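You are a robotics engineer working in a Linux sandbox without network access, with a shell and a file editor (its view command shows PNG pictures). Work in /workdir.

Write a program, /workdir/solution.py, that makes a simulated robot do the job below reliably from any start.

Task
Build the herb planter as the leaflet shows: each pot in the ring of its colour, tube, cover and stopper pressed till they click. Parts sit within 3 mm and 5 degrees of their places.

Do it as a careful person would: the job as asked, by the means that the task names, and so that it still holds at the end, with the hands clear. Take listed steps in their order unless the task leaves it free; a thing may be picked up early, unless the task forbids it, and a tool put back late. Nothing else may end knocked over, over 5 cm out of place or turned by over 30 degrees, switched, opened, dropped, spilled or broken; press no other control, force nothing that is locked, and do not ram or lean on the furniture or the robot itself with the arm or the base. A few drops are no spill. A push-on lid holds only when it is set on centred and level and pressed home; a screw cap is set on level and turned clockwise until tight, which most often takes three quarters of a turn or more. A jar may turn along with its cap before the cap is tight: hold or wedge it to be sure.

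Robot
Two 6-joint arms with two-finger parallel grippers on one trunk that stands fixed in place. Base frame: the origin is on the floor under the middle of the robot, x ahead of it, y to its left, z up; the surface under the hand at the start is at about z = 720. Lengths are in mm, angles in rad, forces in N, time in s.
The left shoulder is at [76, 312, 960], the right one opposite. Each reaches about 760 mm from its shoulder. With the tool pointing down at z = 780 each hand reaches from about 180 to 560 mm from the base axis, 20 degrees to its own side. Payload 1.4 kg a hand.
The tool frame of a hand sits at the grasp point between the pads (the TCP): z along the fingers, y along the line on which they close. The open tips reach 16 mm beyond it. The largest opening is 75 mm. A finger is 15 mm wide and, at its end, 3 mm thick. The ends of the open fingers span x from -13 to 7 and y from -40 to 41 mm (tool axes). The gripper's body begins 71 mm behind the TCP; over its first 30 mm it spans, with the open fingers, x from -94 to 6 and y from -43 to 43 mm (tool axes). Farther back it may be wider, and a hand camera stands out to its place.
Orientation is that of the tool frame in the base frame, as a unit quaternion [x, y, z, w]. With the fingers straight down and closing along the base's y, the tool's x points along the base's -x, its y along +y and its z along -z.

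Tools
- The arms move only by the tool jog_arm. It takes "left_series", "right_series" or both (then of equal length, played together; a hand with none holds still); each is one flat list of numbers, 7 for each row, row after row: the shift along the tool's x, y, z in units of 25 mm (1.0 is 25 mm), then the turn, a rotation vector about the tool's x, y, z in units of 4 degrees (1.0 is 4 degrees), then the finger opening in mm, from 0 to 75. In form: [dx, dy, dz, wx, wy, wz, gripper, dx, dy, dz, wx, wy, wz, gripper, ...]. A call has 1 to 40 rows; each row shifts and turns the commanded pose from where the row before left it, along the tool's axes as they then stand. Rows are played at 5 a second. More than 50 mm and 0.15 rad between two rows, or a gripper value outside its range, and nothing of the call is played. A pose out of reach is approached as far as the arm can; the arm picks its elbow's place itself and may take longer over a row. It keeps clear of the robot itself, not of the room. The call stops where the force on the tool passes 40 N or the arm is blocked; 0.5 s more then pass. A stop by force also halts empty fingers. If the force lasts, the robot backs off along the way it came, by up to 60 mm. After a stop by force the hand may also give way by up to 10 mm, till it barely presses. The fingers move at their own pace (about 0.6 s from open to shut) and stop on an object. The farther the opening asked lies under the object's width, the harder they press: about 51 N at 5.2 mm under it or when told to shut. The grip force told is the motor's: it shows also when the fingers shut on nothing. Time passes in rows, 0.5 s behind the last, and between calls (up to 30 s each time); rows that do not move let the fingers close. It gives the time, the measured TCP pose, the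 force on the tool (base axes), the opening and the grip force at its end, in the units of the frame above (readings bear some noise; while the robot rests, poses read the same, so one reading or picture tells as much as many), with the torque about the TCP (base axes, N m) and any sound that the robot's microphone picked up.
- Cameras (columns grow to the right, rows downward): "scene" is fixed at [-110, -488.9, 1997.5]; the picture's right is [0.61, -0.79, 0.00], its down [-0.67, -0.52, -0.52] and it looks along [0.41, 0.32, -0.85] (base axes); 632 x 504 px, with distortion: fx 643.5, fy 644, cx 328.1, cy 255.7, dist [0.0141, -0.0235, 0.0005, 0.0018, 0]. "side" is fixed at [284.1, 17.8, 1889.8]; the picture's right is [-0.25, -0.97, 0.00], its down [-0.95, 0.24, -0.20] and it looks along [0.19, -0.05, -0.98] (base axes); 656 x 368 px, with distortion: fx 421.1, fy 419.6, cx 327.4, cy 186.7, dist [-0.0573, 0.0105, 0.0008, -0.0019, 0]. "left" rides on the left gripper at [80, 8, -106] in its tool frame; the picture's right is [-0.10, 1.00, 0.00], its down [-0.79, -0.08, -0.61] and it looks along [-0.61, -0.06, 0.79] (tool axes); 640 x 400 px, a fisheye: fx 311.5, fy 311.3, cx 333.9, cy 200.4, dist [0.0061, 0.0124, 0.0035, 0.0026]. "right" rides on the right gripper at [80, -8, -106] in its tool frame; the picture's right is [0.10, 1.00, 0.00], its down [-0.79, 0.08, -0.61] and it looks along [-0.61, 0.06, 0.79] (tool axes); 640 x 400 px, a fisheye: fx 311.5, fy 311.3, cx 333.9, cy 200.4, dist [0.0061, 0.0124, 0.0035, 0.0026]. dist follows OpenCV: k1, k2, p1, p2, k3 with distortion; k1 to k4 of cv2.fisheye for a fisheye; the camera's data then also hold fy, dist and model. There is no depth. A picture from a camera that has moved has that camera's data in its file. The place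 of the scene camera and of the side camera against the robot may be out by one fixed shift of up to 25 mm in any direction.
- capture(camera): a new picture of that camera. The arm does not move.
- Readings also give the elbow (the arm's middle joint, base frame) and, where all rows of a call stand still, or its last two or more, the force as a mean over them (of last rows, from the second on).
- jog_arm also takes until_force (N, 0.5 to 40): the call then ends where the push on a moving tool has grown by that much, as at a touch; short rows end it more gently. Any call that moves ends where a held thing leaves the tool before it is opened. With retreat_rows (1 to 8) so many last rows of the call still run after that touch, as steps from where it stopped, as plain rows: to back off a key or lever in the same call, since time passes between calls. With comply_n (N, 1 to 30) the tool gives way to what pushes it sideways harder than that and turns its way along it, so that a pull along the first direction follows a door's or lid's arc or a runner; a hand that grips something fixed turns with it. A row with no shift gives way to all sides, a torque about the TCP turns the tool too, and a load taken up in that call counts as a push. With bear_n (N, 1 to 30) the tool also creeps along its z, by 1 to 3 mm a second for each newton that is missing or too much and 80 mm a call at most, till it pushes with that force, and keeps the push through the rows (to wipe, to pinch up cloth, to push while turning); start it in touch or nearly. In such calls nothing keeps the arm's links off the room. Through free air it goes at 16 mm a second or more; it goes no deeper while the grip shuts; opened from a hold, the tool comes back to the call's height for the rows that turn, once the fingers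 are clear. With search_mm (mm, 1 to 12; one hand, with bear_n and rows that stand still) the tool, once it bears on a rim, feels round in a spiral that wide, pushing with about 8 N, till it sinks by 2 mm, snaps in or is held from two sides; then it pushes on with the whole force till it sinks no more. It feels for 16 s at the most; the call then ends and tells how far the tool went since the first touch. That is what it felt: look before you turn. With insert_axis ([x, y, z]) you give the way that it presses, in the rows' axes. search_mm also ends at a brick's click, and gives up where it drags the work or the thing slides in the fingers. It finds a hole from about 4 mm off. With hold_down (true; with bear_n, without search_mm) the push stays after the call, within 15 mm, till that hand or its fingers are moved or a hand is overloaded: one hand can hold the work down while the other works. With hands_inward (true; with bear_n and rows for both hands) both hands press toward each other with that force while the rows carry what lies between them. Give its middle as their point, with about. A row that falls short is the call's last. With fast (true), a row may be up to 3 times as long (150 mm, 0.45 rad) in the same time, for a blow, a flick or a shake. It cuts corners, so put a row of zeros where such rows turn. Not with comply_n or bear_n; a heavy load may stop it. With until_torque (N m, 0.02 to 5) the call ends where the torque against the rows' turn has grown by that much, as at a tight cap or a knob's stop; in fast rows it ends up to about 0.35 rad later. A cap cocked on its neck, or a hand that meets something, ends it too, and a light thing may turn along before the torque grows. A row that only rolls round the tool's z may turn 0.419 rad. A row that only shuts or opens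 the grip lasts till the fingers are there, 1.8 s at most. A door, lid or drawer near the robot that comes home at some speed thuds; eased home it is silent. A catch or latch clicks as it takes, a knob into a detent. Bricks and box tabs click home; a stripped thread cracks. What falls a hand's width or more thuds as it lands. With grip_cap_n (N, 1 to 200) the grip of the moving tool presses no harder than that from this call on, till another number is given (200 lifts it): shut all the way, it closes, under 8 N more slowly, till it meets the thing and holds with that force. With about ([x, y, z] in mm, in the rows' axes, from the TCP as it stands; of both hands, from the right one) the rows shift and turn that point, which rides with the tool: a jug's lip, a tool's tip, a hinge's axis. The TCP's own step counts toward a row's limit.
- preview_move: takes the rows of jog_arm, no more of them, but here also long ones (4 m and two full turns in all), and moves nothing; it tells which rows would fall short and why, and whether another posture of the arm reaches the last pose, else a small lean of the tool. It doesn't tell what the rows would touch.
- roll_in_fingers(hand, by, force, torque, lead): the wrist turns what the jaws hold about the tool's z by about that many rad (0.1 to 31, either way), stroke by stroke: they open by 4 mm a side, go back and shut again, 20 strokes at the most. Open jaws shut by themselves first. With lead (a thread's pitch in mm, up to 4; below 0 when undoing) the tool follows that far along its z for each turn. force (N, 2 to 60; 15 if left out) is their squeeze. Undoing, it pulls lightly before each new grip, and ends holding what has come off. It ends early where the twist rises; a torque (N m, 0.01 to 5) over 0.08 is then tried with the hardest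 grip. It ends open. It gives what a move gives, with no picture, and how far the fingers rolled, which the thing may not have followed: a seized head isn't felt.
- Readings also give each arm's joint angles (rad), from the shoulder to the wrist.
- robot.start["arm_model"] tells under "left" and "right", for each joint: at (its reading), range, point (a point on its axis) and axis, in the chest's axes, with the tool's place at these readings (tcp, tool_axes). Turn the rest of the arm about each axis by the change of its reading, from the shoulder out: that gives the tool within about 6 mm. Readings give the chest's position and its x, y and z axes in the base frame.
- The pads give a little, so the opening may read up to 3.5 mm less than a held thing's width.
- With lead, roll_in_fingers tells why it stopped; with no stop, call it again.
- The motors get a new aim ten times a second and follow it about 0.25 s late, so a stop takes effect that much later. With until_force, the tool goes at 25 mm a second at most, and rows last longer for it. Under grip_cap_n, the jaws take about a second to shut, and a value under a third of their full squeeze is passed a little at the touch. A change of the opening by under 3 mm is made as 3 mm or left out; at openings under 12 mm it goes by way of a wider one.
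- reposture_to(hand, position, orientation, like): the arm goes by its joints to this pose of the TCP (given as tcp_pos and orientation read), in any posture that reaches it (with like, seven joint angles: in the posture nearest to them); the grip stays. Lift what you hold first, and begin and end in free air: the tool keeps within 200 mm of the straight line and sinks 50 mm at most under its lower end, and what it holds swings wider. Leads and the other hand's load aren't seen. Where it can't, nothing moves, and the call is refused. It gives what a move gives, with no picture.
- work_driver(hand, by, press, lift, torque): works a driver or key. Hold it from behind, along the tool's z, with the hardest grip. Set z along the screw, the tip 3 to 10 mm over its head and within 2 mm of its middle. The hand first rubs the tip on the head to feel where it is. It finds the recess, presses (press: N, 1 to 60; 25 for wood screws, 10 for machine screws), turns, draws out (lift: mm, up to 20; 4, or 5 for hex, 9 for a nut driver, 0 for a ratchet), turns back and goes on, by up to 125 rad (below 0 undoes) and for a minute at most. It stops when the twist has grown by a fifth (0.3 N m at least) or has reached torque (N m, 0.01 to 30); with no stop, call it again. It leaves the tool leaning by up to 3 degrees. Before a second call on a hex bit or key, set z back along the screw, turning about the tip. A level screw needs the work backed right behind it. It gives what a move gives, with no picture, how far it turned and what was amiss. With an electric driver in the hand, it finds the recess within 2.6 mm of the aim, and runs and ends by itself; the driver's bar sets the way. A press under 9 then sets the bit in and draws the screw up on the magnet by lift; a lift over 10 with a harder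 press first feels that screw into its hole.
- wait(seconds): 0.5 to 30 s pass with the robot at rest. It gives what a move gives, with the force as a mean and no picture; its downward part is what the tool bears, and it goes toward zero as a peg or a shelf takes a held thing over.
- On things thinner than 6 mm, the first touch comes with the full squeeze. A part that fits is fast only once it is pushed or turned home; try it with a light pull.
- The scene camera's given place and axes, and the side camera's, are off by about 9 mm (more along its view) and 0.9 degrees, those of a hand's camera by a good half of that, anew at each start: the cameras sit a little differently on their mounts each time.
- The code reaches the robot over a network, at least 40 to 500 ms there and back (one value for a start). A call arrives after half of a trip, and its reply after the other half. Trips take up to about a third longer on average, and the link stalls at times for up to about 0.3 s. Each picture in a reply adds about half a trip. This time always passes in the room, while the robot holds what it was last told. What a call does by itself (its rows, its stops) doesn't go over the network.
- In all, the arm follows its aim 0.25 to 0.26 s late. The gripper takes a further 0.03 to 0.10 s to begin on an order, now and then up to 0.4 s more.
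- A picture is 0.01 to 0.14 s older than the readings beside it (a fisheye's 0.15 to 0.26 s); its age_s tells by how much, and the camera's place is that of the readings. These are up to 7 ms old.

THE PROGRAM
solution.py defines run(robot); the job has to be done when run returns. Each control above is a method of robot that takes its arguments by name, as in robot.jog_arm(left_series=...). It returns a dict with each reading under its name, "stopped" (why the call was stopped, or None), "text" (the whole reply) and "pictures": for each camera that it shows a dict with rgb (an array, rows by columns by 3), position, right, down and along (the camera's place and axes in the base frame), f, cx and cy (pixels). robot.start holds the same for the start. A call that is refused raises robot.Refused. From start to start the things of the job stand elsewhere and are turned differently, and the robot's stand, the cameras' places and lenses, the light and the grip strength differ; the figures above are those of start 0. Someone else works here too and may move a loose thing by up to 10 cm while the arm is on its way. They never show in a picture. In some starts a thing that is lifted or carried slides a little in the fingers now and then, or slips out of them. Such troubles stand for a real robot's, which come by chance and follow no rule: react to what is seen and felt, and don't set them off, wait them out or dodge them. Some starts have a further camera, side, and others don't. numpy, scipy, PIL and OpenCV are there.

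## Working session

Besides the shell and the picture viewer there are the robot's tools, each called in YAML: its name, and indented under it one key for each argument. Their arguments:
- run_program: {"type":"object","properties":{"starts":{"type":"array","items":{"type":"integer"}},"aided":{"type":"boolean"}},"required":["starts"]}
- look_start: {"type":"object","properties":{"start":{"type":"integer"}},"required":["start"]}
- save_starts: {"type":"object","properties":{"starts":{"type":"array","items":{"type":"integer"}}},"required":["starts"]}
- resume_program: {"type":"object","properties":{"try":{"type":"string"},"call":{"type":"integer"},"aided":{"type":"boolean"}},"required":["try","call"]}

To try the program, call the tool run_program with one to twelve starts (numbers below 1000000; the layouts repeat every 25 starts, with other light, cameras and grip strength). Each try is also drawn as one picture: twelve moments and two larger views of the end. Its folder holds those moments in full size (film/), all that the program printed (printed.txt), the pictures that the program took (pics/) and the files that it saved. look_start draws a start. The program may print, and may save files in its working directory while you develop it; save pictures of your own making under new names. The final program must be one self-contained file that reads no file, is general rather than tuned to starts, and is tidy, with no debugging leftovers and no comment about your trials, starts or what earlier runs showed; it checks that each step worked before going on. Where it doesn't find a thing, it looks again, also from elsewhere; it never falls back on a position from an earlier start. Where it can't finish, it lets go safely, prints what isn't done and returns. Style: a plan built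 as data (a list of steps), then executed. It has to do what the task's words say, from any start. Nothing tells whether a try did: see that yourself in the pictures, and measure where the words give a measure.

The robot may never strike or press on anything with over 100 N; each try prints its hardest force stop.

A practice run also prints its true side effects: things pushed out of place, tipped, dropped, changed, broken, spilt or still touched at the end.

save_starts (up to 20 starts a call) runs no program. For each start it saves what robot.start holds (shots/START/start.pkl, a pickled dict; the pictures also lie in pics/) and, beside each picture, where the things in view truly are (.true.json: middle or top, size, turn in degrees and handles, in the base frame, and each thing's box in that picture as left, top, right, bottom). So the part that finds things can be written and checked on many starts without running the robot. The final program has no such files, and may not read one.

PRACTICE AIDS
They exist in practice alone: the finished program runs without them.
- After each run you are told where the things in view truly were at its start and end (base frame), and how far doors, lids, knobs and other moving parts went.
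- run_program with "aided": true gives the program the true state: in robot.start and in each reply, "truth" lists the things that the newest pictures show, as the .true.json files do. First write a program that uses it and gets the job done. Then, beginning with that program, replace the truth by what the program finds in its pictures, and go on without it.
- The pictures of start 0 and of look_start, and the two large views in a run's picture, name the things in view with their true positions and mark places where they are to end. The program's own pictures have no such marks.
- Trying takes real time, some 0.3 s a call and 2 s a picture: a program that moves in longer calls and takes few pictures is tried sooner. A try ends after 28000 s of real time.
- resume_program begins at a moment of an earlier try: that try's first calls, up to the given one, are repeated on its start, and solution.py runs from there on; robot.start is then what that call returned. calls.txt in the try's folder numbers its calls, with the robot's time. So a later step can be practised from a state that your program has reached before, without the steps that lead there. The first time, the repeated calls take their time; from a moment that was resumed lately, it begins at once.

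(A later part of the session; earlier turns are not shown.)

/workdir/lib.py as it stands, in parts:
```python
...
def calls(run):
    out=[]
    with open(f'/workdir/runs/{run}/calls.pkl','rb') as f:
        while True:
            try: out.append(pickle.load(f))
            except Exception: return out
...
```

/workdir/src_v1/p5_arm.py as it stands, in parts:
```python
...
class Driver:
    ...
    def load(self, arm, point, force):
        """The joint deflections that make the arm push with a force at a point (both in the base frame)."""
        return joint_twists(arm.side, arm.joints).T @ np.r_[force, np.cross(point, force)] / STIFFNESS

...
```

```bash
cd /workdir && cat src/p6_plan.py; cat rec.py t_job.py build.py sm.py rg.sh
```

```text
# ------------------------------------------------------------------------------------- choosing grasps and paths

PAD = np.array([-1.5, 0.0, 10.5])
SPINS = np.array([turn(Z, a) for a in np.arange(0, 360, 15) * DEG])
FINGER_POINTS = {side: shape.surface(7) for side, shape in FINGERS.items()}
HAND_POINTS = np.vstack([PALM.surface(19), CAMERA_MOUNT.surface(19)])
PLATFORM = Shape([box((-200, 140), (-420, 420), (860, 960))])
RAISE = np.array([0, -1, 0, 1, 0, 0])
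HOME = ((270, 330, 960), 0, 0)
MEETINGS = np.array([pose(point) @ attitude for attitude in
                     [tool_pose((0, 0, 0), heading * DEG, lean * DEG) @ spin
                      for heading in range(-120, 121, 30) for lean in (15, 35, 55, 75) for spin in SPINS[::2]]
                     for point in box((350, 420, 490), (-110, -20, 70, 160), (850, 910, 970))])

# tool: its pose in the part's frame; width: of the part there; opening: with which the fingers come;
# cost: how much less it is liked than the best.
Grasp = namedtuple("Grasp", "tool width opening cost")
# A grasp as an arm can use it, with the tool's pose in the base frame.
Choice = namedtuple("Choice", "rating arm grasp tool")


def grasp_at(point, heading, lean, width, cost=0.0):
    return Grasp(tool_pose(point, heading * DEG, lean * DEG) @ pose(-PAD), width, min(75.0, width + 18), cost)


def end_grasps(height, width):
    """From above a round part, as it goes into its seat."""
    return [grasp_at((0, 0, height), 0, lean, width, abs(lean - 3) / 50) for lean in (-10, 0, 8, 16, 24, 32, 40, 48, 56)]


def side_grasps(*places):
    """Across a round part at each (height, width), as it is taken while it lies."""
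    return [grasp_at((0, 0, height), 0, 90 * end + lean, width, abs(lean - 10) / 100 + 0.1 * i)
            for i, (height, width) in enumerate(places) for end in (1, -1) for lean in (-12, 0, 12, 24, 36, 48)]


def lengthwise_grasps(length):
    """From end to end of a short round part."""
    return [Grasp(shift(z=length / 2) @ turn(X, np.pi / 2) @ pose(-PAD), length, length + 18, 0.6)]


def wall_grasps(places, width):
    """Astride a wall at each (point, direction of the wall in degrees, cost)."""
    return [grasp_at(point, heading + flip, lean, width, cost + abs(lean) / 120)
            for point, heading, cost in places for flip in (0, 180) for lean in (-12, 0, 12, 24, 36)]


def station(arm, point, heading, lean):
    """A tool pose given for the left arm (angles in degrees), mirrored for the right one."""
    return tool_pose(np.multiply(point, (1, arm.side, 1)), arm.side * heading * DEG, lean * DEG)


def narrowed(grasps, slack, cost=0.0):
    return [grasp._replace(opening=grasp.width + slack, cost=grasp.cost + cost) for grasp in grasps]


def skewed(grasps):
    """Grasps that come at a lying part askew; it turns as the fingers close."""
    return [Grasp(pose(pad) @ turn(X, angle * DEG) @ pose(-pad) @ grasp.tool, grasp.width, min(75.0, grasp.width + extra), cost)
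            for grasp in grasps for pad in [apply(grasp.tool, PAD)] for side in (1, -1)
            for angle, extra, cost in ((20 * side, 19, grasp.cost), (38 * side, 30, grasp.cost + 1))]


def shallower(grasps, mm):
    return [grasp._replace(tool=grasp.tool @ shift(z=-mm)) for grasp in grasps]


class Planner:
    """Rates tool poses by the room round the gripper and in the joints, and finds clear paths."""

    def __init__(self, scene):
        self.scene = scene

    def carried(self, arm):
        return [body for body in self.scene.known() if body.parent is arm]

    def obstacles(self, arm=None, without=()):
        things = [(PLATFORM, np.eye(4))]
        things += [(body.shape, self.scene.where(body)) for body in self.scene.known()
                   if body not in without and (arm is None or body.parent is not arm)]
        for other in self.scene.arms:
            if arm is not None and other is not arm and other not in without:
                links = link_frames(other.side, other.joints + other.correction)
                things += self.gripper(other.tool, other.opening) + [(FOREARM, links[2]), (WRIST, links[3])]
        return things

    @staticmethod
    def gripper(tool, opening):
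        return [(PALM, tool), (CAMERA_MOUNT, tool)] + [(shape, tool @ shift(y=side * opening / 2))
                                                       for side, shape in FINGERS.items()]

    @staticmethod
    def gaps(poses, points, obstacles, floor=True, far=40.0):
        """For each pose, how far the points that ride on it are from the obstacles and the table."""
        world = np.einsum("nij,kj->nki", poses[:, :3, :3], points) + poses[:, None, :3, 3]
        gap = np.minimum(far, world[..., 2] - TABLE) if floor else np.full(world.shape[:2], far)
        for shape, T in obstacles:
            local = apply(inv(T), world)
            near = np.all((local > shape.corners.min(0) - far) & (local < shape.corners.max(0) + far), -1)
            if near.any():
                gap[near] = np.minimum(gap[near], shape.distance(local[near]))
        return gap.min(1)

    def room(self, tools, opening, obstacles, far=20.0, floor=True):
        """Room round the gripper; the coarsely known body of the hand needs more than the fingers."""
        fingers = np.vstack([points + Y * side * opening / 2 for side, points in FINGER_POINTS.items()])
        return np.minimum(self.gaps(tools, fingers, obstacles, floor, far),
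                          self.gaps(tools, HAND_POINTS, obstacles, floor, far + 6) - 6)

    def rate(self, arm, tools, opening, obstacles, ways, needed=1.0):
        """From 0 to 2 for tool poses that can be taken and left by the ways (poses to apply); -inf for the others."""
        stages = [tools] + [way(tools) for way in ways]
        margin = np.min([joint_margin(arm.reading_for(stage)) for stage in stages], 0)
        good = np.flatnonzero(margin > 0.07)
        rating = np.full(len(tools), -np.inf)
        if len(good):
            room = np.min([self.room(stage[good], opening, obstacles, 8.0) for stage in
                           [tools] + [(tools + stage) / 2 for stage in stages[1:]] + stages[1:]], 0)
            shoulder = inverse(arm.side, tools[good])[:, 2]
            stretched = ramp(-shoulder, 0.5, 1.3)
            rating[good] = np.where(room > needed, ramp(room, 0, 8) + ramp(margin[good], 0, 0.45) - 0.5 * stretched, -np.inf)
        return rating

    def path(self, arm, goal):
        """Joint readings that lead to a goal, round or over the things in the way; None if there is no clear path."""
        obstacles = self.obstacles(arm)
        load = [apply(body.local, body.shape.points) for body in self.carried(arm)]

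        def gaps(qs):
            tools = np.array([forward(arm.side, q + arm.correction) for q in qs])
            return tools, np.min([self.room(tools, max(arm.opening, arm.grip), obstacles, 28.0)]
                                 + [self.gaps(tools, points, obstacles, far=28.0) for points in load], 0)

        ends, end_gaps = gaps([arm.joints, goal])

        def shortfall(a, b):
            tools, gap = gaps(np.linspace(a, b, int(np.abs(b - a).max() / 0.05) + 2))
            wanted = end_gaps + 0.2 * norm(tools[:, None, :3, 3] - ends[:, :3, 3]) - 2
            return max(0, (np.minimum(25, wanted.min(1)) - gap).max())

        def detours(q, tool):
            options = [q] + [np.clip(q + RAISE * angle, JOINT_LOW + 0.1, JOINT_HIGH - 0.1) for angle in (0.12, 0.25, 0.42)]
            options += [arm.reading_for(tool @ shift(z=-mm)) for mm in (70, 150)]
            return [(option, shortfall(q, option)) for option in options if option is q or joint_margin(option) > 0.05]

        if shortfall(arm.joints, goal) == 0:
            return [goal]
        best, home = (np.inf, None), arm.reading_for(station(arm, *HOME))
        pairs = sorted(itertools.product(detours(arm.joints, ends[0]), detours(goal, ends[1])),
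                       key=lambda pair: norm(pair[0][0] - arm.joints) + norm(pair[1][0] - goal))
        for via, ((up, first), (down, last)) in itertools.product(([], [home]), pairs):
            if max(first, last) < best[0]:
                stations = [up, *via, down]
                worst = max(first, last, *(shortfall(a, b) for a, b in zip(stations, stations[1:])))
                if worst < best[0]:
                    best = (worst, stations[up is arm.joints:] + [goal] * (down is not goal))
                if worst == 0:
                    break
        return best[1] if best[0] < 12 else None

    def path_to_view(self, arm, point, distance, used, target, slant=0, keep_clear=()):
        """A path to where the hand camera has a point in the clear part of its picture; None if there is none.

        The view should differ from the used ones and the tool lean by about the slant (degrees).
        """
        sight, mount = np.array([-0.37, 0, 0.93]), arm.camera.local[:3, 3]
        options = list(itertools.product(np.arange(-180, 180, 15), (-15, 0, 12, 25, 40), distance + np.array([0, 45, 90])))
        tools = np.array([tool_pose(point, heading * DEG, lean * DEG) @ pose(-sight * d - mount) for heading, lean, d in options])
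        readings = arm.reading_for(tools)
        good = np.flatnonzero(joint_margin(readings) > 0.15)
        if not len(good):
            return None
        _, lean, d = np.array(options)[good].T
        cost = (d - distance) / 90 + np.abs(lean - slant) / 40 + 0.3 * np.abs(readings[good] - arm.joints).max(1)
        for earlier in used:
            cost += 2 * ramp(-norm(tools[good, :3, 0] - earlier[:3, 0]), -1.1, 0)
        eyes = tools[good, :3, :3] @ mount + tools[good, :3, 3]
        for shape, T in [*self.obstacles(arm, [target]), *keep_clear]:
            if shape.distance(apply(inv(T), point + 8 * Z)) > 0:
                cost += 1.5 * (shape.first_hit(apply(inv(T), point + 8 * Z), apply(inv(T), eyes)) < 1)
        order = good[np.argsort(cost)[:80]]
        room = self.room(tools[order], 75, [*self.obstacles(arm), *keep_clear], 30.0)
        clear = order[(room > 25) & (tools[order, 2, 3] > TABLE + 95)]
        return next(filter(None, (self.path(arm, goal) for goal in readings[clear[:4]])), None)

    def meeting(self, body, giver, held, taker, grasps):
        """Where and how a round part can go from hand to hand: (rating, the giver's tool, the taker's Choice) or None.

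        held is the giver's grasp; grasps are those that the taker can go on with.
        """
        pairs = []
        for grasp in grasps:
            tools = SPINS @ grasp.tool
            coming = np.min([self.room(tools @ shift(z=-mm), grasp.opening, self.gripper(held.tool, held.width + 6), floor=False)
                             for mm in (0, 25, 55)], 0)
            leaving = np.min([self.room(np.linalg.inv(tools) @ held.tool @ shift(z=-mm), held.width + 12,
                                        self.gripper(np.eye(4), grasp.width), floor=False) for mm in (0, 20, 50)], 0)
            eyes = tools[:, :3, :3] @ taker.camera.local[:3, 3] + tools[:, :3, 3]
            hidden = sum(np.isfinite(shape.first_hit(apply(inv(T), body.shape.centre), apply(inv(T), eyes)))
                         for shape, T in self.gripper(held.tool, held.width + 4))
            room = np.minimum(coming, leaving)
            pairs += [(min(r, 10) / 6 - grasp.cost - 0.7 * h, grasp, tool) for r, h, tool in zip(room, hidden, tools) if r > 2.5]
        obstacles = self.obstacles(None, [body])
        offered = MEETINGS[joint_margin(giver.reading_for(MEETINGS)) > 0.2]
        offered = offered[joint_margin(giver.reading_for(offered @ shift(z=-50))) > 0.1]
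        options = []
        for worth, grasp, tool in sorted(pairs, key=lambda pair: -pair[0])[:24]:
            taking = offered @ inv(held.tool) @ tool
            margin = np.min([joint_margin(arm.reading_for(T)) for arm, T in
                             ((giver, offered), (taker, taking), (taker, taking @ shift(z=-60)))], 0)
            wrists = [T[:, :3, 3] - 166 * T[:, :3, 2] - 44 * T[:, :3, 0] for T in (offered, taking)]
            apart = taker.side * (wrists[1][:, 1] - wrists[0][:, 1])
            looking_down = -(taking[:, :3, :3] @ taker.camera.local[:3, 2])[:, 2]
            rating = (worth + ramp(margin, 0.1, 0.5) + 1.5 * ramp(apart, 120, 260) + ramp(looking_down, 0, 0.8)
                      - (offered[:, 2, 3] - TABLE) / 200)
            rating[(margin < 0.12) | (apart < 120)] = -np.inf
            options += [(rating[i], offered[i], Choice(0, taker, grasp, taking[i]))
                        for i in np.argsort(-rating)[:12] if rating[i] > -np.inf]
        for rating, offer, choice in sorted(options, key=lambda option: -option[0])[:150]:
            tools = np.array([offer, offer @ shift(z=-50), choice.tool, choice.tool @ shift(z=-60)])
            load = self.gaps((offer @ inv(held.tool))[None], body.shape.points, obstacles)
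            if min(self.room(tools, 75, obstacles, 35.0).min(), load[0]) > 25:
                return rating, offer, choice
        return None


import pickle as _pk, traceback as _tb
np.set_printoptions(precision=2,suppress=True,linewidth=200)
class Rec:
    def __init__(s,r):
        s._r=r; s.start=r.start; s.Refused=r.Refused; s._f=open('calls.pkl','wb'); _pk.dump(('start',{},r.start),s._f); s._f.flush(); s.n=0; s.truth={t['name']:t for t in r.start.get('truth',[])}
    def __getattr__(s,k):
        def f(**a):
            s.n+=1
            r=getattr(s._r,k)(**a); _pk.dump((k,a,r),s._f); s._f.flush()
            s.truth.update({t['name']:t for t in r.get('truth') or []})
            return r
        return f
_tf=None
def trace(*w):
    global _tf
    if _tf is None: _tf=open('trace.txt','w',buffering=1)
    print('[%d]'%(Rec.me.n if hasattr(Rec,'me') else 0),*w,file=_tf)
_i=Rec.__init__
def _init(s,r): _i(s,r); Rec.me=s
Rec.__init__=_init
_pi=Picture.__init__
def _pinit(s,d,arm): _pi(s,d,arm); s.n=Rec.me.n
Picture.__init__=_pinit
_tk=Scene.track; _kf=None
def _track(sc,pic,body):
    global _kf
    if _kf is None: _kf=open('tracks.pkl','wb')
    sc.follow(pic.arm,pic.joints); ex,H=sc.relative(pic.arm.camera,body); S=H@sc.P@H.T+spread(.5,.3,pose(body.shape.centre))+body.freedom(1)
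    names={id(PALM):'PALM',id(CAMERA_MOUNT):'CAMERA_MOUNT',id(FINGERS[1]):'F1',id(FINGERS[-1]):'F-1',id(FOREARM):'FOREARM',id(WRIST):'WRIST',**{id(b.shape):b.name for b in sc.bodies.values()}}
    scr=[(names.get(id(s)),T,m) for s,T,m in sc.screens(pic,body)]
    q=_tk(sc,pic,body)
    if pic.n==Rec.me.n: _pk.dump(dict(n=pic.n,name=body.name,ex=ex,S=S,scr=scr,q=q,T=sc.relative(pic.arm.camera,body)[0],parent=getattr(body.parent,'name',None),arm=pic.arm.name),_kf); _kf.flush()
    return q
Scene.track=_track
_TRUE={'planter':'teal planter','deck':'planter deck','orange pot':'basil pot','purple pot':'purple basil pot','yellow pot':'oregano pot','float':'level float','tube':'gauge tube','cover':'gauge cover','stopper':'filler stopper'}
_tr=trace
def trace(*w):
    if w[0]=='released' and Rec.me.truth:
        w+=tuple(' T:%s %s y%d t%d'%(n,t['centre'],t['yaw'],t['tilt']) for n in (w[1],PARTS[w[1]].host) for t in [Rec.me.truth.get(_TRUE[n])] if t)
    _tr(*w)
_run=run
def run(robot):
    import time
    t=time.time()
    try: _run(Rec(robot))
    finally: trace('real time',round(time.time()-t),'cpu',round(time.process_time()))
import sys,glob
s=''.join(open(f).read() for f in sorted(glob.glob('/workdir/src/p*.py')))
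for extra in sys.argv[1:]: s+='\n'+open('/workdir/'+extra).read()
open('/workdir/solution.py','w').write(s.rstrip('\n')+'\n')
# sm.py RUN... : one-line-per-step summary
import sys,re,glob
for run in [r for a in sys.argv[1:] for r in sorted(glob.glob('/workdir/runs/'+a+('*' if '_' not in a else '')))]:
    out=[];cur=[];p=0;lv=0
    for l in open(run+'/trace.txt'):
        m=re.match(r'\[(\d+)\] (\S+) ?(.*)',l)
        if not m:
            if 'Error' in l: cur.append('EXC '+l.strip()[:80])
            continue
        n,k,r=m.groups()
        if k=='peck': p+=1
        elif k=='level': lv+=1
        elif k=='fetch': cur.append('f'+re.search(r'(left|right)',r)[1][0])
        elif k=='meeting': cur.append('H')
        elif k=='heard/stopped' and not r.startswith('snap None') and "['snap'] None" not in r: cur.append('<%s %s>'%(n,'left tool' if 'left the tool' in r else r[:50]))
        elif k=='TROUBLE': cur.append('!%s:%s'%(n,r[r.rindex('the '):][4:34].strip() if 'the ' in r else r))
        elif k=='DONE':
            w=r.split(); name={'find':'find','draw':'draw','lay':'deck','take':'end'}.get(w[0],w[2] if len(w)>2 else r)
            out.append('%s@%s %s%s'%(name,n,' '.join(cur),' p%d'%(p+lv) if p+lv else '')); cur=[];p=lv=0
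        elif k=='real': out.append(' '.join(cur)+r)
    print(run.split('/')[-1],' | '.join(o.strip() for o in out))
#!/bin/bash
# rg.sh RUN FROM TO [exclude-regex] [width]
awk -F'[][]' -v a=$2 -v b=$3 '$2>=a && $2<=b' /workdir/runs/$1/trace.txt | grep -v "\] chi\|candidate\|${4:-settle\|observe}" | sed 's/np.float64(\(-\?[0-9]*\.[0-9][0-9]\?\)[0-9e-]*)/\1/g; s/\(\.[0-9][0-9]\)[0-9]\+/\1/g; s/  */ /g' | cut -c1-${5:-170}
```

```bash
cd /workdir && grep -h "meet the other" runs/*/trace.txt | cut -c1-260 | sort | uniq -c | sort -rn | head -8; grep -l "meet the other" runs/*/trace.txt; for r in runs/02[0-2]*; do echo -n "$r: "; grep -h "\] home\|snap" $r/trace.txt | awk '/home/{n=$3; f=$4; if(s){printf "%s:%s ", n, f; s=0}} /snap/{s=1}'; echo; done; cat ed.py
```

```text
runs/020_start0: 
runs/020_start1: 
runs/020_start5: stopper:18 tube:18 
runs/020_start7: stopper:12 tube:18 
runs/021_start0: 
runs/021_start1: stopper:12 tube:18 cover:18 
runs/021_start5: 
runs/021_start7: 
runs/022_start0: stopper:18 tube:18 cover:18 
runs/022_start20: stopper:12 tube:18 cover:12 
runs/022_start5: stopper:18 tube:18 cover:30 
runs/022_start7: stopper:12 tube:18 cover:18 
def sub(f,a,b):
    f='/workdir/src/'+[n for n in __import__('os').listdir('/workdir/src') if n.startswith(f)][0]
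    s=open(f).read(); assert s.count(a)==1,(f,s.count(a),a); open(f,'w').write(s.replace(a,b))
def between(f,a,b,new):
    f='/workdir/src/'+[n for n in __import__('os').listdir('/workdir/src') if n.startswith(f)][0]
    s=open(f).read(); i=s.index(a); j=s.index(b,i+1) if b else len(s); open(f,'w').write(s[:i]+new+s[j:])
```

```bash
cd /workdir && cat src/p3_vision.py | head -190
```

```text
# ----------------------------------------------------------------------------------------------- pictures

Fit = namedtuple("Fit", "pose information gradient quality seen")


class Picture:
    """A fisheye picture of a hand camera, with its colours balanced on the gripper's grey."""

    def __init__(self, data, arm):
        self.arm, self.joints, self.opening = arm, arm.joints, arm.opening
        self.focal = np.array([data["f"], data.get("fy", data["f"])])
        self.middle = np.array([data["cx"], data["cy"]])
        self.dist = np.array(data["dist"], float)
        rgb = data["rgb"].astype(np.float32)
        self.height, self.width = rgb.shape[:2]
        grey = np.median(rgb[-28:-2, self.width // 2 - 90:self.width // 2 + 110].reshape(-1, 3), 0) + 1
        self.rgb = cv2.GaussianBlur(rgb * (grey.mean() / grey * [0.95, 1.0, 1.08]).astype(np.float32), (0, 0), 0.6)
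        self.grey = float(grey.mean())
        self.smooth = cv2.GaussianBlur(self.rgb, (0, 0), 1.0)
        self.log = np.log(self.smooth + 20)
        self.maps = {}

    def stretch(self, angle):
        return 1 + np.polyval(np.r_[self.dist[3::-1], 0], angle**2)

    def project(self, points):
        r = norm(points[..., :2]) + 1e-9
        angle = np.arctan2(r, points[..., 2])
        return points[..., :2] * (angle * self.stretch(angle) / r)[..., None] * self.focal + self.middle

    def rays(self, pixels):
        m = (pixels - self.middle) / self.focal
        angle = r = norm(m) + 1e-9
        for _ in range(5):
            angle = r / self.stretch(angle)
        return np.concatenate([m * (np.sin(angle) / r)[..., None], np.cos(angle)[..., None]], -1)

    def inside(self, pixels, border=5):
        within = np.all((pixels > border) & (pixels < [self.width - border, self.height - border]), -1)
        return within & (norm((pixels - self.middle) / self.focal) < 1.08)

    def likeness(self, rgb, colour, table=COLOUR_TABLE):
        """From 0 to 1, how well RGB values suit a row of a colour table."""
        hue, half, sat_low, sat_high, dark, bright = np.moveaxis(table[colour], -1, 0)
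        log = np.log(rgb + 8)
        a, b = log[..., 0] - log[..., 1], log[..., 2] - log[..., 1]
        saturation, light = np.hypot(a, b), np.log(rgb.mean(-1) / self.grey + 1e-3)
        off = np.abs((np.degrees(np.arctan2(b, a)) - hue + 180) % 360 - 180)
        return (ramp(half - off, -5, 5) * ramp(saturation - sat_low, -0.04, 0.04) * ramp(sat_high - saturation, -0.05, 0.05)
                * ramp(light - np.log(dark), -0.2, 0.2) * ramp(np.log(bright) - light, -0.2, 0.2))

    def colour_map(self, colour):
        if colour not in self.maps:
            self.maps[colour] = self.likeness(self.smooth, colour)
        return self.maps[colour]

    def trace(self, T, edges):
        """Pixels and outward normals of the edges of a shape at the pose T in the camera's frame."""
        points = edges[:, POINT]
        pixels, ahead, beside = self.project(apply(T, [points, points + 0.3 * edges[:, TANGENT],
                                                       points + 0.3 * edges[:, OUT]]))
        normals = unit(ahead - pixels)[:, ::-1] * [1, -1]
        return pixels, normals * np.sign(np.sum((beside - pixels) * normals, 1))[:, None]

    def match(self, outlines, normals, colours, gap, hidden=None):
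        """How well each outline (pixels) separates the shape's colours from their surroundings."""
        limit = [self.width - 1, self.height - 1]
        inner, outer = (np.clip(outlines + (s * gap * normals + 0.5), 0, limit).astype(int).T for s in (-1, 1))
        like = np.zeros(inner.shape[1:], np.float32)
        for colour in np.unique(colours):
            rows = colours == colour
            like[rows] = self.colour_map(int(colour))[inner[1][rows], inner[0][rows]]
        contrast = norm(self.log[inner[1], inner[0]] - self.log[outer[1], outer[0]])
        unseen = ~self.inside(outlines).T
        if hidden is not None:
            unseen |= hidden[outer[1], outer[0]] | hidden[inner[1], inner[0]]
        return np.where(unseen, 0.25, like * contrast / (contrast + 0.15)).mean(0)

    def find_edges(self, pixels, normals, colours, reach):
        """Distance along each normal to the best edge, its contrast and the colour likeness inside it."""
        t = np.arange(-reach - 3, reach + 3.01, 0.5)
        profile = 0
        for aside in (-1, 0, 1):
            at = ((pixels + aside * normals[:, ::-1] * [1, -1])[:, None] + t[:, None] * normals[:, None]).astype(np.float32)
            profile = profile + cv2.remap(self.rgb, at, None, cv2.INTER_LINEAR, borderMode=cv2.BORDER_REPLICATE) / 3
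        like, shaded = (self.likeness(profile, colours.astype(int)[:, None], table) for table in (COLOUR_TABLE, SHADED_TABLE))
        slope = norm(profile[:, 7:-3] - profile[:, 3:-7])
        contrast = slope / (profile[:, 5:-5].mean(-1) + 20)
        beyond, like, t = like[:, 10:], np.maximum(like, 0.45 * shaded), t[5:-5]
        within = np.maximum(like[:, :-10], like[:, 2:-8])
        score = contrast / (contrast + 0.4) * (0.1 + within) * (1.4 - beyond) * np.exp(-0.5 * (t / reach) ** 2)
        peak = (slope[:, 1:-1] >= slope[:, :-2]) & (slope[:, 1:-1] > slope[:, 2:])
        i, k = np.arange(len(pixels)), np.argmax(score[:, 1:-1] * peak, 1) + 1
        a, b, c = slope[i, k - 1], slope[i, k], slope[i, k + 1]
        fine = np.clip(0.5 * (a - c) / np.minimum(a - 2 * b + c, -1e-6), -1, 1)
        return t[k] + 0.5 * fine, contrast[i, k] * peak[i, k - 1], within[i, k]

    @staticmethod
    def screened(points, screens):
        """Which points lie behind one of the screens, each a (shape, pose, margin)."""
        hidden = np.zeros(len(points), bool)
        for shape, where, margin in screens:
            back = inv(where)
            local = apply(back, points)
            near = norm(np.cross(unit(local - back[:3, 3]), shape.centre - back[:3, 3])) < shape.radius + 2 * margin
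            if near.any():
                hidden[near] |= shape.first_hit(back[:3, 3], local[near], margin) < 1
        return hidden

    def hidden_map(self, screens):
        v, u = np.mgrid[2:self.height + 2:4, 2:self.width + 2:4]
        hidden = self.screened(150 * self.rays(np.stack([u.ravel(), v.ravel()], 1)), screens)
        return np.kron(hidden.reshape(u.shape), np.ones((4, 4), bool))

    def visible_edges(self, shape, T, screens):
        """The outline of a shape as far as it shows, and which fraction of it that is."""
        edges = shape.unhidden_outline(inv(T)[:3, 3])
        points = apply(T, edges[:, POINT])
        seen = self.inside(self.project(points)) & ~self.screened(points, screens)
        return edges[seen], seen.sum() / max(1, len(seen))

    def slide(self, shape, T, screens, window):
        """Move a pose across the line of sight to where its outline matches best."""
        edges, _ = self.visible_edges(shape, T, screens)
        if len(edges) < 8:
            return T
        step = max(2.0, window / 10)
        offsets = step * np.array(list(itertools.product(np.arange(-(window // step), window // step + 1), repeat=2)))
        edges = edges[::1 + len(edges) // 120]
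        pixels, normals = self.trace(T, edges)
        score = self.match(pixels + offsets[:, None], normals, edges[:, COLOUR], 1 + 0.75 * step)
        offset = offsets[np.argmax(score - 0.05 * (norm(offsets) / window) ** 2)]
        centre = apply(T, edges[:, POINT].mean(0))
        return pose(self.rays(self.project(centre) + offset) * norm(centre) - centre) @ T

    def shading(self, shape, T, screens, size=40):
        """From 0 to 1, how well the brightness within a shape's outline follows the directions of its faces."""
        centre, back = apply(T, shape.centre), inv(T)
        radius = shape.radius * self.focal[0] / norm(centre)
        pixels = self.project(centre) + np.array(list(itertools.product(np.linspace(-radius, radius, size), repeat=2)))
        points = self.rays(pixels) * norm(centre)
        normals = shape.normals_seen(back[:3, 3], apply(back, points)).reshape(size, size, 3)
        used = cv2.erode(normals.any(-1).astype(np.uint8), np.ones((5, 5), np.uint8)).ravel() > 0
        used &= self.inside(pixels) & ~self.screened(points, screens)
        if used.sum() < 100:
            return 0.5
        light = np.log(cv2.remap(self.rgb, pixels[None, used].astype(np.float32), None, cv2.INTER_LINEAR)[0].mean(-1) + 10)
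        normals = cv2.GaussianBlur(normals, (0, 0), max(0.5, 0.4 * size / radius)).reshape(-1, 3)[used]
        terms = np.column_stack([normals, np.ones(len(normals))])
        unexplained = light - terms @ np.linalg.lstsq(terms, light, rcond=None)[0]
        return 1 - unexplained.var() / (light.var() + 0.02**2)

    def fit(self, shape, expected, covariance, screens, start=None, reaches=(6, 5, 4, 3, 2, 2)):
        """Pose of a shape in the camera's frame from its edges; None if too little of it shows."""
        T = expected if start is None else start
        prior = np.zeros((7, 7))
        prior[:6, :6], prior[6, 6] = np.linalg.inv(covariance), 1 / 0.3**2
        for reach in reaches:
            edges, seen = self.visible_edges(shape, T, screens)
            if len(edges) < 12:
                return None
            pixels, normals = self.trace(T, edges)
            gap, contrast, like = self.find_edges(pixels, normals, edges[:, COLOUR], reach)
            nudged = self.project(apply(T, edges[:, POINT] + 0.1 * np.eye(3)[:, None]))
            slope = np.sum((nudged - pixels) * normals, -1).T / 0.1
            J = np.column_stack([slope, np.cross(edges[:, POINT], slope), np.ones(len(edges))])
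            trust = ramp(contrast, 0.03, 0.2) * (0.1 + 0.9 * like) * min(1, 50 / len(edges)) / 0.45**2
            error, step = np.r_[untwist(inv(expected) @ T), 0], np.zeros(7)
            for scale in (reach, 0.5 * reach, 0.35 * reach):
                weight = trust / (1 + ((gap - J @ step) / scale) ** 2) ** 2
                A, b = J.T * weight @ J, J.T * weight @ gap
                step = np.linalg.solve(A + prior, b - prior @ error)
            T = T @ twist(step[:6])
        good = (np.abs(gap - J @ step) < np.maximum(1, 0.55 * norm(slope))) * ramp(contrast, 0.03, 0.08) * ramp(like, 0.1, 0.5)
        bias = A[:6, 6] / (A[6, 6] + prior[6, 6])
        information = A[:6, :6] - np.outer(bias, A[:6, 6])
        quality = good.mean() * (0.8 + 0.2 * ramp(self.shading(shape, T, screens), 0.25, 0.7) if shape.stubby else 1)
        return Fit(T, information, b[:6] - bias * b[6] - information @ step[:6], quality, seen)
```

```bash
cd /workdir && grep -l "other arm" runs/*/trace.txt runs/*/printed.txt runs/*/calls.txt 2>/dev/null | head; grep -h "other arm" runs/*/trace.txt runs/*/calls.txt | cut -c1-300 | head -6; python sm.py 022 021
```

```text
022_start0 find@42 | draw@78 | deck@155 fr p2 | stopper@224 fl p2 | tube@415 fr H !317:left arm was stopped on its wa !355:left arm was stopped on its wa p7 | float@489 fr p2 | cover@584 fr H p2 | orange@671 fl <612 left tool> !613:left arm was stopped on its wa fl p1 | purple@719 fl p1 | yellow@771 fl p1 | end@772 | time 1244 cpu 105
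022_start20 find@41 | draw@198 | deck@236  p1 | stopper@295 fl p1 | tube@394 fr H p2 | float@462 fr p1 | cover@614 fr H p4 | orange@709 fl H p1 | purple@770 fl p1 | yellow@832 fl p1 | end@833 | time 1691 cpu 121
022_start5 find@42 | draw@90 | deck@151 fr p1 | stopper@254 fl p3 | tube@367 fr H p3 | float@488 fr p4 | cover@706 fr H !653:cover does not go in p14 | orange@770 fl p1 | purple@820 fl p1 | yellow@886 fl p2 | end@887 | time 1532 cpu 103
022_start7 find@42 | draw@76 | deck@134 fr p1 | stopper@201 fl p2 | tube@322 fr H p4 | float@396 fr p2 | cover@523 fr !413:fingers fr H p3 | orange@586 fl p1 | purple@640 fl p1 | yellow@694 fl p1 | end@695 | time 1371 cpu 112
021_start0 find@42 | draw@95 !55:fingers | deck@279 fr !241:deck does not go in p7 | end@324 !288:stopper !295:stopper !302:stopper !309:stopper !316:stopper !323:stopper | time 466 cpu 80
021_start1 find@41 | draw@79 | deck@849 fr !212:deck does not go in !322:deck does not go in !417:deck does not go in !511:deck does not go in !610:deck does not go in fl p40 | stopper@921 fl p2 | tube@1013 fr H p1 | float@1171 fr fl p3 | cover@1279 fr H p3 | orange@1378 fl fl p2 | purple@1437 fl p1 | yellow@1497 fl p1 | end@1498 | time 1924 cpu 151
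021_start5 find@42 | draw@77 | end@759 fr !230:deck does not go in !331:deck does not go in !430:deck does not go in !533:deck does not go in !643:deck does not go in !747:deck does not go in p36 | time 999 cpu 89
021_start7 find@42 | draw@77 | deck@300 fr <102 left tool> !103:right arm was stopped on its w fr !222:deck does not go in p10 | end@346 !309:stopper !317:stopper !324:stopper !331:stopper !338:stopper !345:stopper | time 591 cpu 81
```

```bash
cd /workdir && python - <<'E'
import pickle
f=open('runs/022_start0/calls.pkl','rb'); i=-1
try:
  while True:
    k,a,r=pickle.load(f); i+=1
    if i in (316,317,354,355): print(i,k,repr(r.get('stopped')),r.get('text','')[:420].replace('\n',' | '),'\n')
    if i>356: break
except EOFError: pass
E
./rg.sh 022_start5 560 706 "settle\|in hand" 150 | head -70
```

```text
316 jog_arm None time_s: 437.1 | left_tcp_pos: [395.5, 43.6, 858.2] | left_orientation: [-0.13, 0.983, 0.039, 0.125] | left_force: [-0.2, -0.7, 1.0] | left_torque: [0.07, 0.0, 0.05] | left_gripper_width: 30.1 | left_grip_force: 51.4 | left_joint angles: [0.663, 0.635, 0.0, 1.452, 0.932, 1.805, 0.911] | left_elbow: [199.1, 191.0, 1171.9] | left hand out of reach, approached as far as the arm can: row 2 (row 2: the arm would meet the other arm; short by 

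317 reposture_to None time_s: 437.9 | left_tcp_pos: [395.7, 43.2, 858.3] | left_orientation: [-0.13, 0.983, 0.039, 0.126] | left_force: [0.0, 0.1, -0.4] | left_torque: [0.0, 0.04, 0.01] | left_gripper_width: 30.1 | left_grip_force: 50.9 | left_joint angles: [0.663, 0.635, 0.0, 1.454, 0.93, 1.805, 0.911] | left_elbow: [199.0, 191.1, 1172.8] | right_tcp_pos: [426.4, -81.1, 900.0] | right_orientation: [0.778, -0.532, -0.266, -0.203] | right_force: [-3.4, -1.0, 0. 

354 jog_arm None time_s: 482.0 | left_tcp_pos: [396.0, 42.1, 861.1] | left_orientation: [-0.134, 0.982, 0.037, 0.128] | left_force: [0.3, -0.2, 0.5] | left_torque: [0.04, 0.04, 0.0] | left_gripper_width: 30.1 | left_grip_force: 50.4 | left_joint angles: [0.665, 0.63, 0.0, 1.449, 0.935, 1.805, 0.922] | left_elbow: [198.2, 192.0, 1173.0] | left hand out of reach, approached as far as the arm can: row 2 (row 2: the arm would meet the other arm; short by  

355 reposture_to None time_s: 482.9 | left_tcp_pos: [396.6, 42.0, 861.2] | left_orientation: [-0.134, 0.982, 0.036, 0.129] | left_force: [0.1, -0.1, -0.3] | left_torque: [-0.03, 0.0, -0.01] | left_gripper_width: 30.1 | left_grip_force: 50.6 | left_joint angles: [0.665, 0.63, 0.0, 1.449, 0.932, 1.805, 0.922] | left_elbow: [198.2, 192.0, 1173.0] | right_tcp_pos: [425.4, -80.2, 901.3] | right_orientation: [0.778, -0.531, -0.266, -0.205] | right_force: [-2.1, -1.1 

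[564] observe left {'cover': 0.81, 'tube': None, 'purple pot': 0.94, 'yellow pot': 0.96}
[564] peck cover 1 bias 1.1 [-2.33 2.41 0.42] [-3.35 1.93 -0.13] 0.9 [-1.7, -1.2, 5.2]
[570] observe left {'cover': 0.79, 'tube': None, 'purple pot': 0.95, 'yellow pot': 0.94}
[570] peck cover 2 bias 3.0 [0.71 1.88 0.34] [-0.31 1.49 -0.24] 0.9 [-0.4, -1.2, 5.5]
[573] observe left {'cover': 0.81, 'tube': None, 'purple pot': 0.96, 'yellow pot': 0.9}
[573] further [1.49 0.35 1.72] [-0.6, -2.0, 9.8]
[579] observe left {'cover': 0.83, 'tube': None, 'purple pot': 0.95, 'yellow pot': 0.95}
[579] peck cover 3 bias 3.3 [1.88 2.33 1.01] [ 0.26 1.78 -0.23] 0.4 [-2.1, -1.6, 5.8]
[582] observe left {'cover': 0.83, 'tube': None, 'purple pot': 0.93, 'yellow pot': 0.91}
[582] further [1.7 0.11 1.35] [-2.1, -0.7, 9.3]
[588] observe left {'cover': 0.82, 'tube': None, 'purple pot': 0.93, 'yellow pot': 0.92}
[588] peck cover 4 bias 3.4 [0.54 1.77 0.68] [-0.71 1.08 -0.26] 0.5 [-2.4, -1.6, 6.5]
[591] observe left {'cover': 0.83, 'tube': None, 'purple pot': 0.96, 'yellow pot': 0.95}
[591] further [ 1.25 -0.15 1.88] [-1.4, -2.7, 10.8]
[599] observe left {'cover': 0.82, 'tube': None, 'purple pot': 0.95, 'yellow pot': 0.94}
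[599] peck cover 5 bias 3.7 [0.82 1.94 0.27] [-0.12 1.68 -0.42] 0.5 [-2.0, -1.4, 7.4]
[602] observe left {'cover': 0.83, 'tube': None, 'purple pot': 0.95, 'yellow pot': 0.94}
[602] further [ 1.49 -0.37 1.65] [-1.6, -1.3, 9.4]
[609] observe left {'cover': 0.8, 'tube': None, 'purple pot': 0.96, 'yellow pot': 0.9}
[609] peck cover 6 bias 4.0 [3.18 0.88 0.93] [2.15 0.65 0.11] 0.5 [-1.0, -1.5, 5.2]
[612] observe left {'cover': 0.81, 'tube': None, 'purple pot': 0.94, 'yellow pot': 0.93}
[612] further [2.32 0.44 2.08] [-1.2, -1.9, 8.5]
[618] observe left {'cover': 0.83, 'tube': None, 'purple pot': 0.93, 'yellow pot': 0.92}
[618] peck cover 7 bias 2.7 [-1.58 0.92 -1.05] [-2.31 0.64 -1.65] 0.9 [-1.5, -0.1, 4.5]
[624] observe left {'cover': 0.83, 'tube': None, 'purple pot': 0.91, 'yellow pot': 0.94}
[624] peck cover 8 bias 3.9 [2.13 2.52 0.56] [ 0.97 2.47 -0.25] 1.0 [-1.7, -1.6, 6.2]
[632] observe left {'cover': 0.82, 'tube': None, 'purple pot': 0.96, 'yellow pot': 0.92}
[632] peck cover 9 bias 4.0 [-0.48 1.05 0.22] [-0.87 0.63 0.07] 0.5 [-0.9, -1.6, 4.9]
[635] observe left {'cover': 0.82, 'tube': None, 'deck': 0.99, 'purple pot': 0.94, 'yellow pot': 0.96}
[635] further [0.73 0.43 0.89] [-1.8, -2.7, 9.1]
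[643] observe left {'cover': 0.82, 'tube': None, 'purple pot': 0.91, 'yellow pot': 0.96}
[643] peck cover 10 bias 3.6 [2.65 0.94 0.53] [ 1.46 0.99 -0.51] 0.9 [-2.5, -1.1, 5.9]
[646] observe left {'cover': 0.81, 'tube': None, 'deck': 0.98, 'purple pot': 0.94, 'yellow pot': 0.96}
[646] further [1.97 0.8 1.19] [-0.4, -1.7, 7.9]
[652] observe left {'cover': 0.85, 'tube': None, 'purple pot': 0.91, 'yellow pot': 0.95}
[652] peck cover 11 bias 3.9 [1.54 2.76 0.94] [ 0.62 2.83 -0.1 ] 0.8 [-2.1, -2.1, 6.4]
[653] TROUBLE press the cover on the cover does not go in 
[659] observe left {'cover': 0.85, 'tube': None, 'deck': 1.0, 'purple pot': 0.9, 'yellow pot': 0.92}
[662] observe left {'cover': 0.86, 'tube': None, 'purple pot': 0.96, 'yellow pot': 0.97}
[670] observe left {'cover': 0.85, 'tube': None, 'purple pot': 0.94, 'yellow pot': 0.96}
[670] peck cover 0 bias 0.0 [-0.43 1.03 -0.77] [-1.54 0.97 -1.52] 0.4 [-2.0, -1.5, 4.4]
[673] observe left {'cover': 0.87, 'tube': None, 'purple pot': 0.91, 'yellow pot': 0.94}
[673] further [ 2.1 -2.23 0.56] [-2.0, 0.1, 6.7]
[679] observe left {'cover': 0.85, 'tube': None, 'purple pot': 0.95, 'yellow pot': 0.93}
[679] peck cover 1 bias 0.9 [-1.12 1.82 -1.02] [-1.26 1.04 -1. ] 0.3 [-1.0, -0.9, 6.1]
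[682] observe left {'cover': 0.85, 'tube': None, 'purple pot': 0.94, 'yellow pot': 0.95}
[682] further [ 2. -9.5 0.31] [-0.6, -0.3, 4.4]
[684] home cover 0 [1.78 1.31 0.29] [-0.8, -1.0, 6.3]
[686] home cover 6 [ 2.85 -0.93 0.39] [-0.4, -1.9, 12.5]
[688] home cover 12 [ 3.54 -2.27 0.49] [-1.2, 0.9, 18.2]
[690] home cover 18 [ 4.79 -3.86 0.77] [0.2, -0.6, 23.3]
[692] home cover 24 [ 6.56 -8.4 1.39] [-0.7, 0.7, 26.4]
[694] home cover 24 [ 6.11 -7.66 1.32] [-3.1, -0.2, 26.0]
[696] home cover 30 [ 8.42 -10.36 1.83] [-2.3, 0.3, 31.2]
[697] heard/stopped snap None
[698] home cover 30 [ 6.48 -10.22 1.65] [0.0, -1.0, 31.0]
[701] observe left {'cover': 0.83, 'tube': None, 'purple pot': 0.97, 'yellow pot': 0.95}
[701] before release cover [ 2.07 -0.95 1.4 ]
[706] observe left {'cover': 0.9, 'tube': None, 'deck': 0.9, 'purple pot': 0.9, 'yellow pot': 0.91, 'stopper': 0.97}
[706] released cover [ 0.11 -0. 0.08] T:cover [413.0, 113.0, 838.0] y73 t0 T:tube [413.0, 113.0, 780.0] y-27 t0
[706] DONE press the cover on
```

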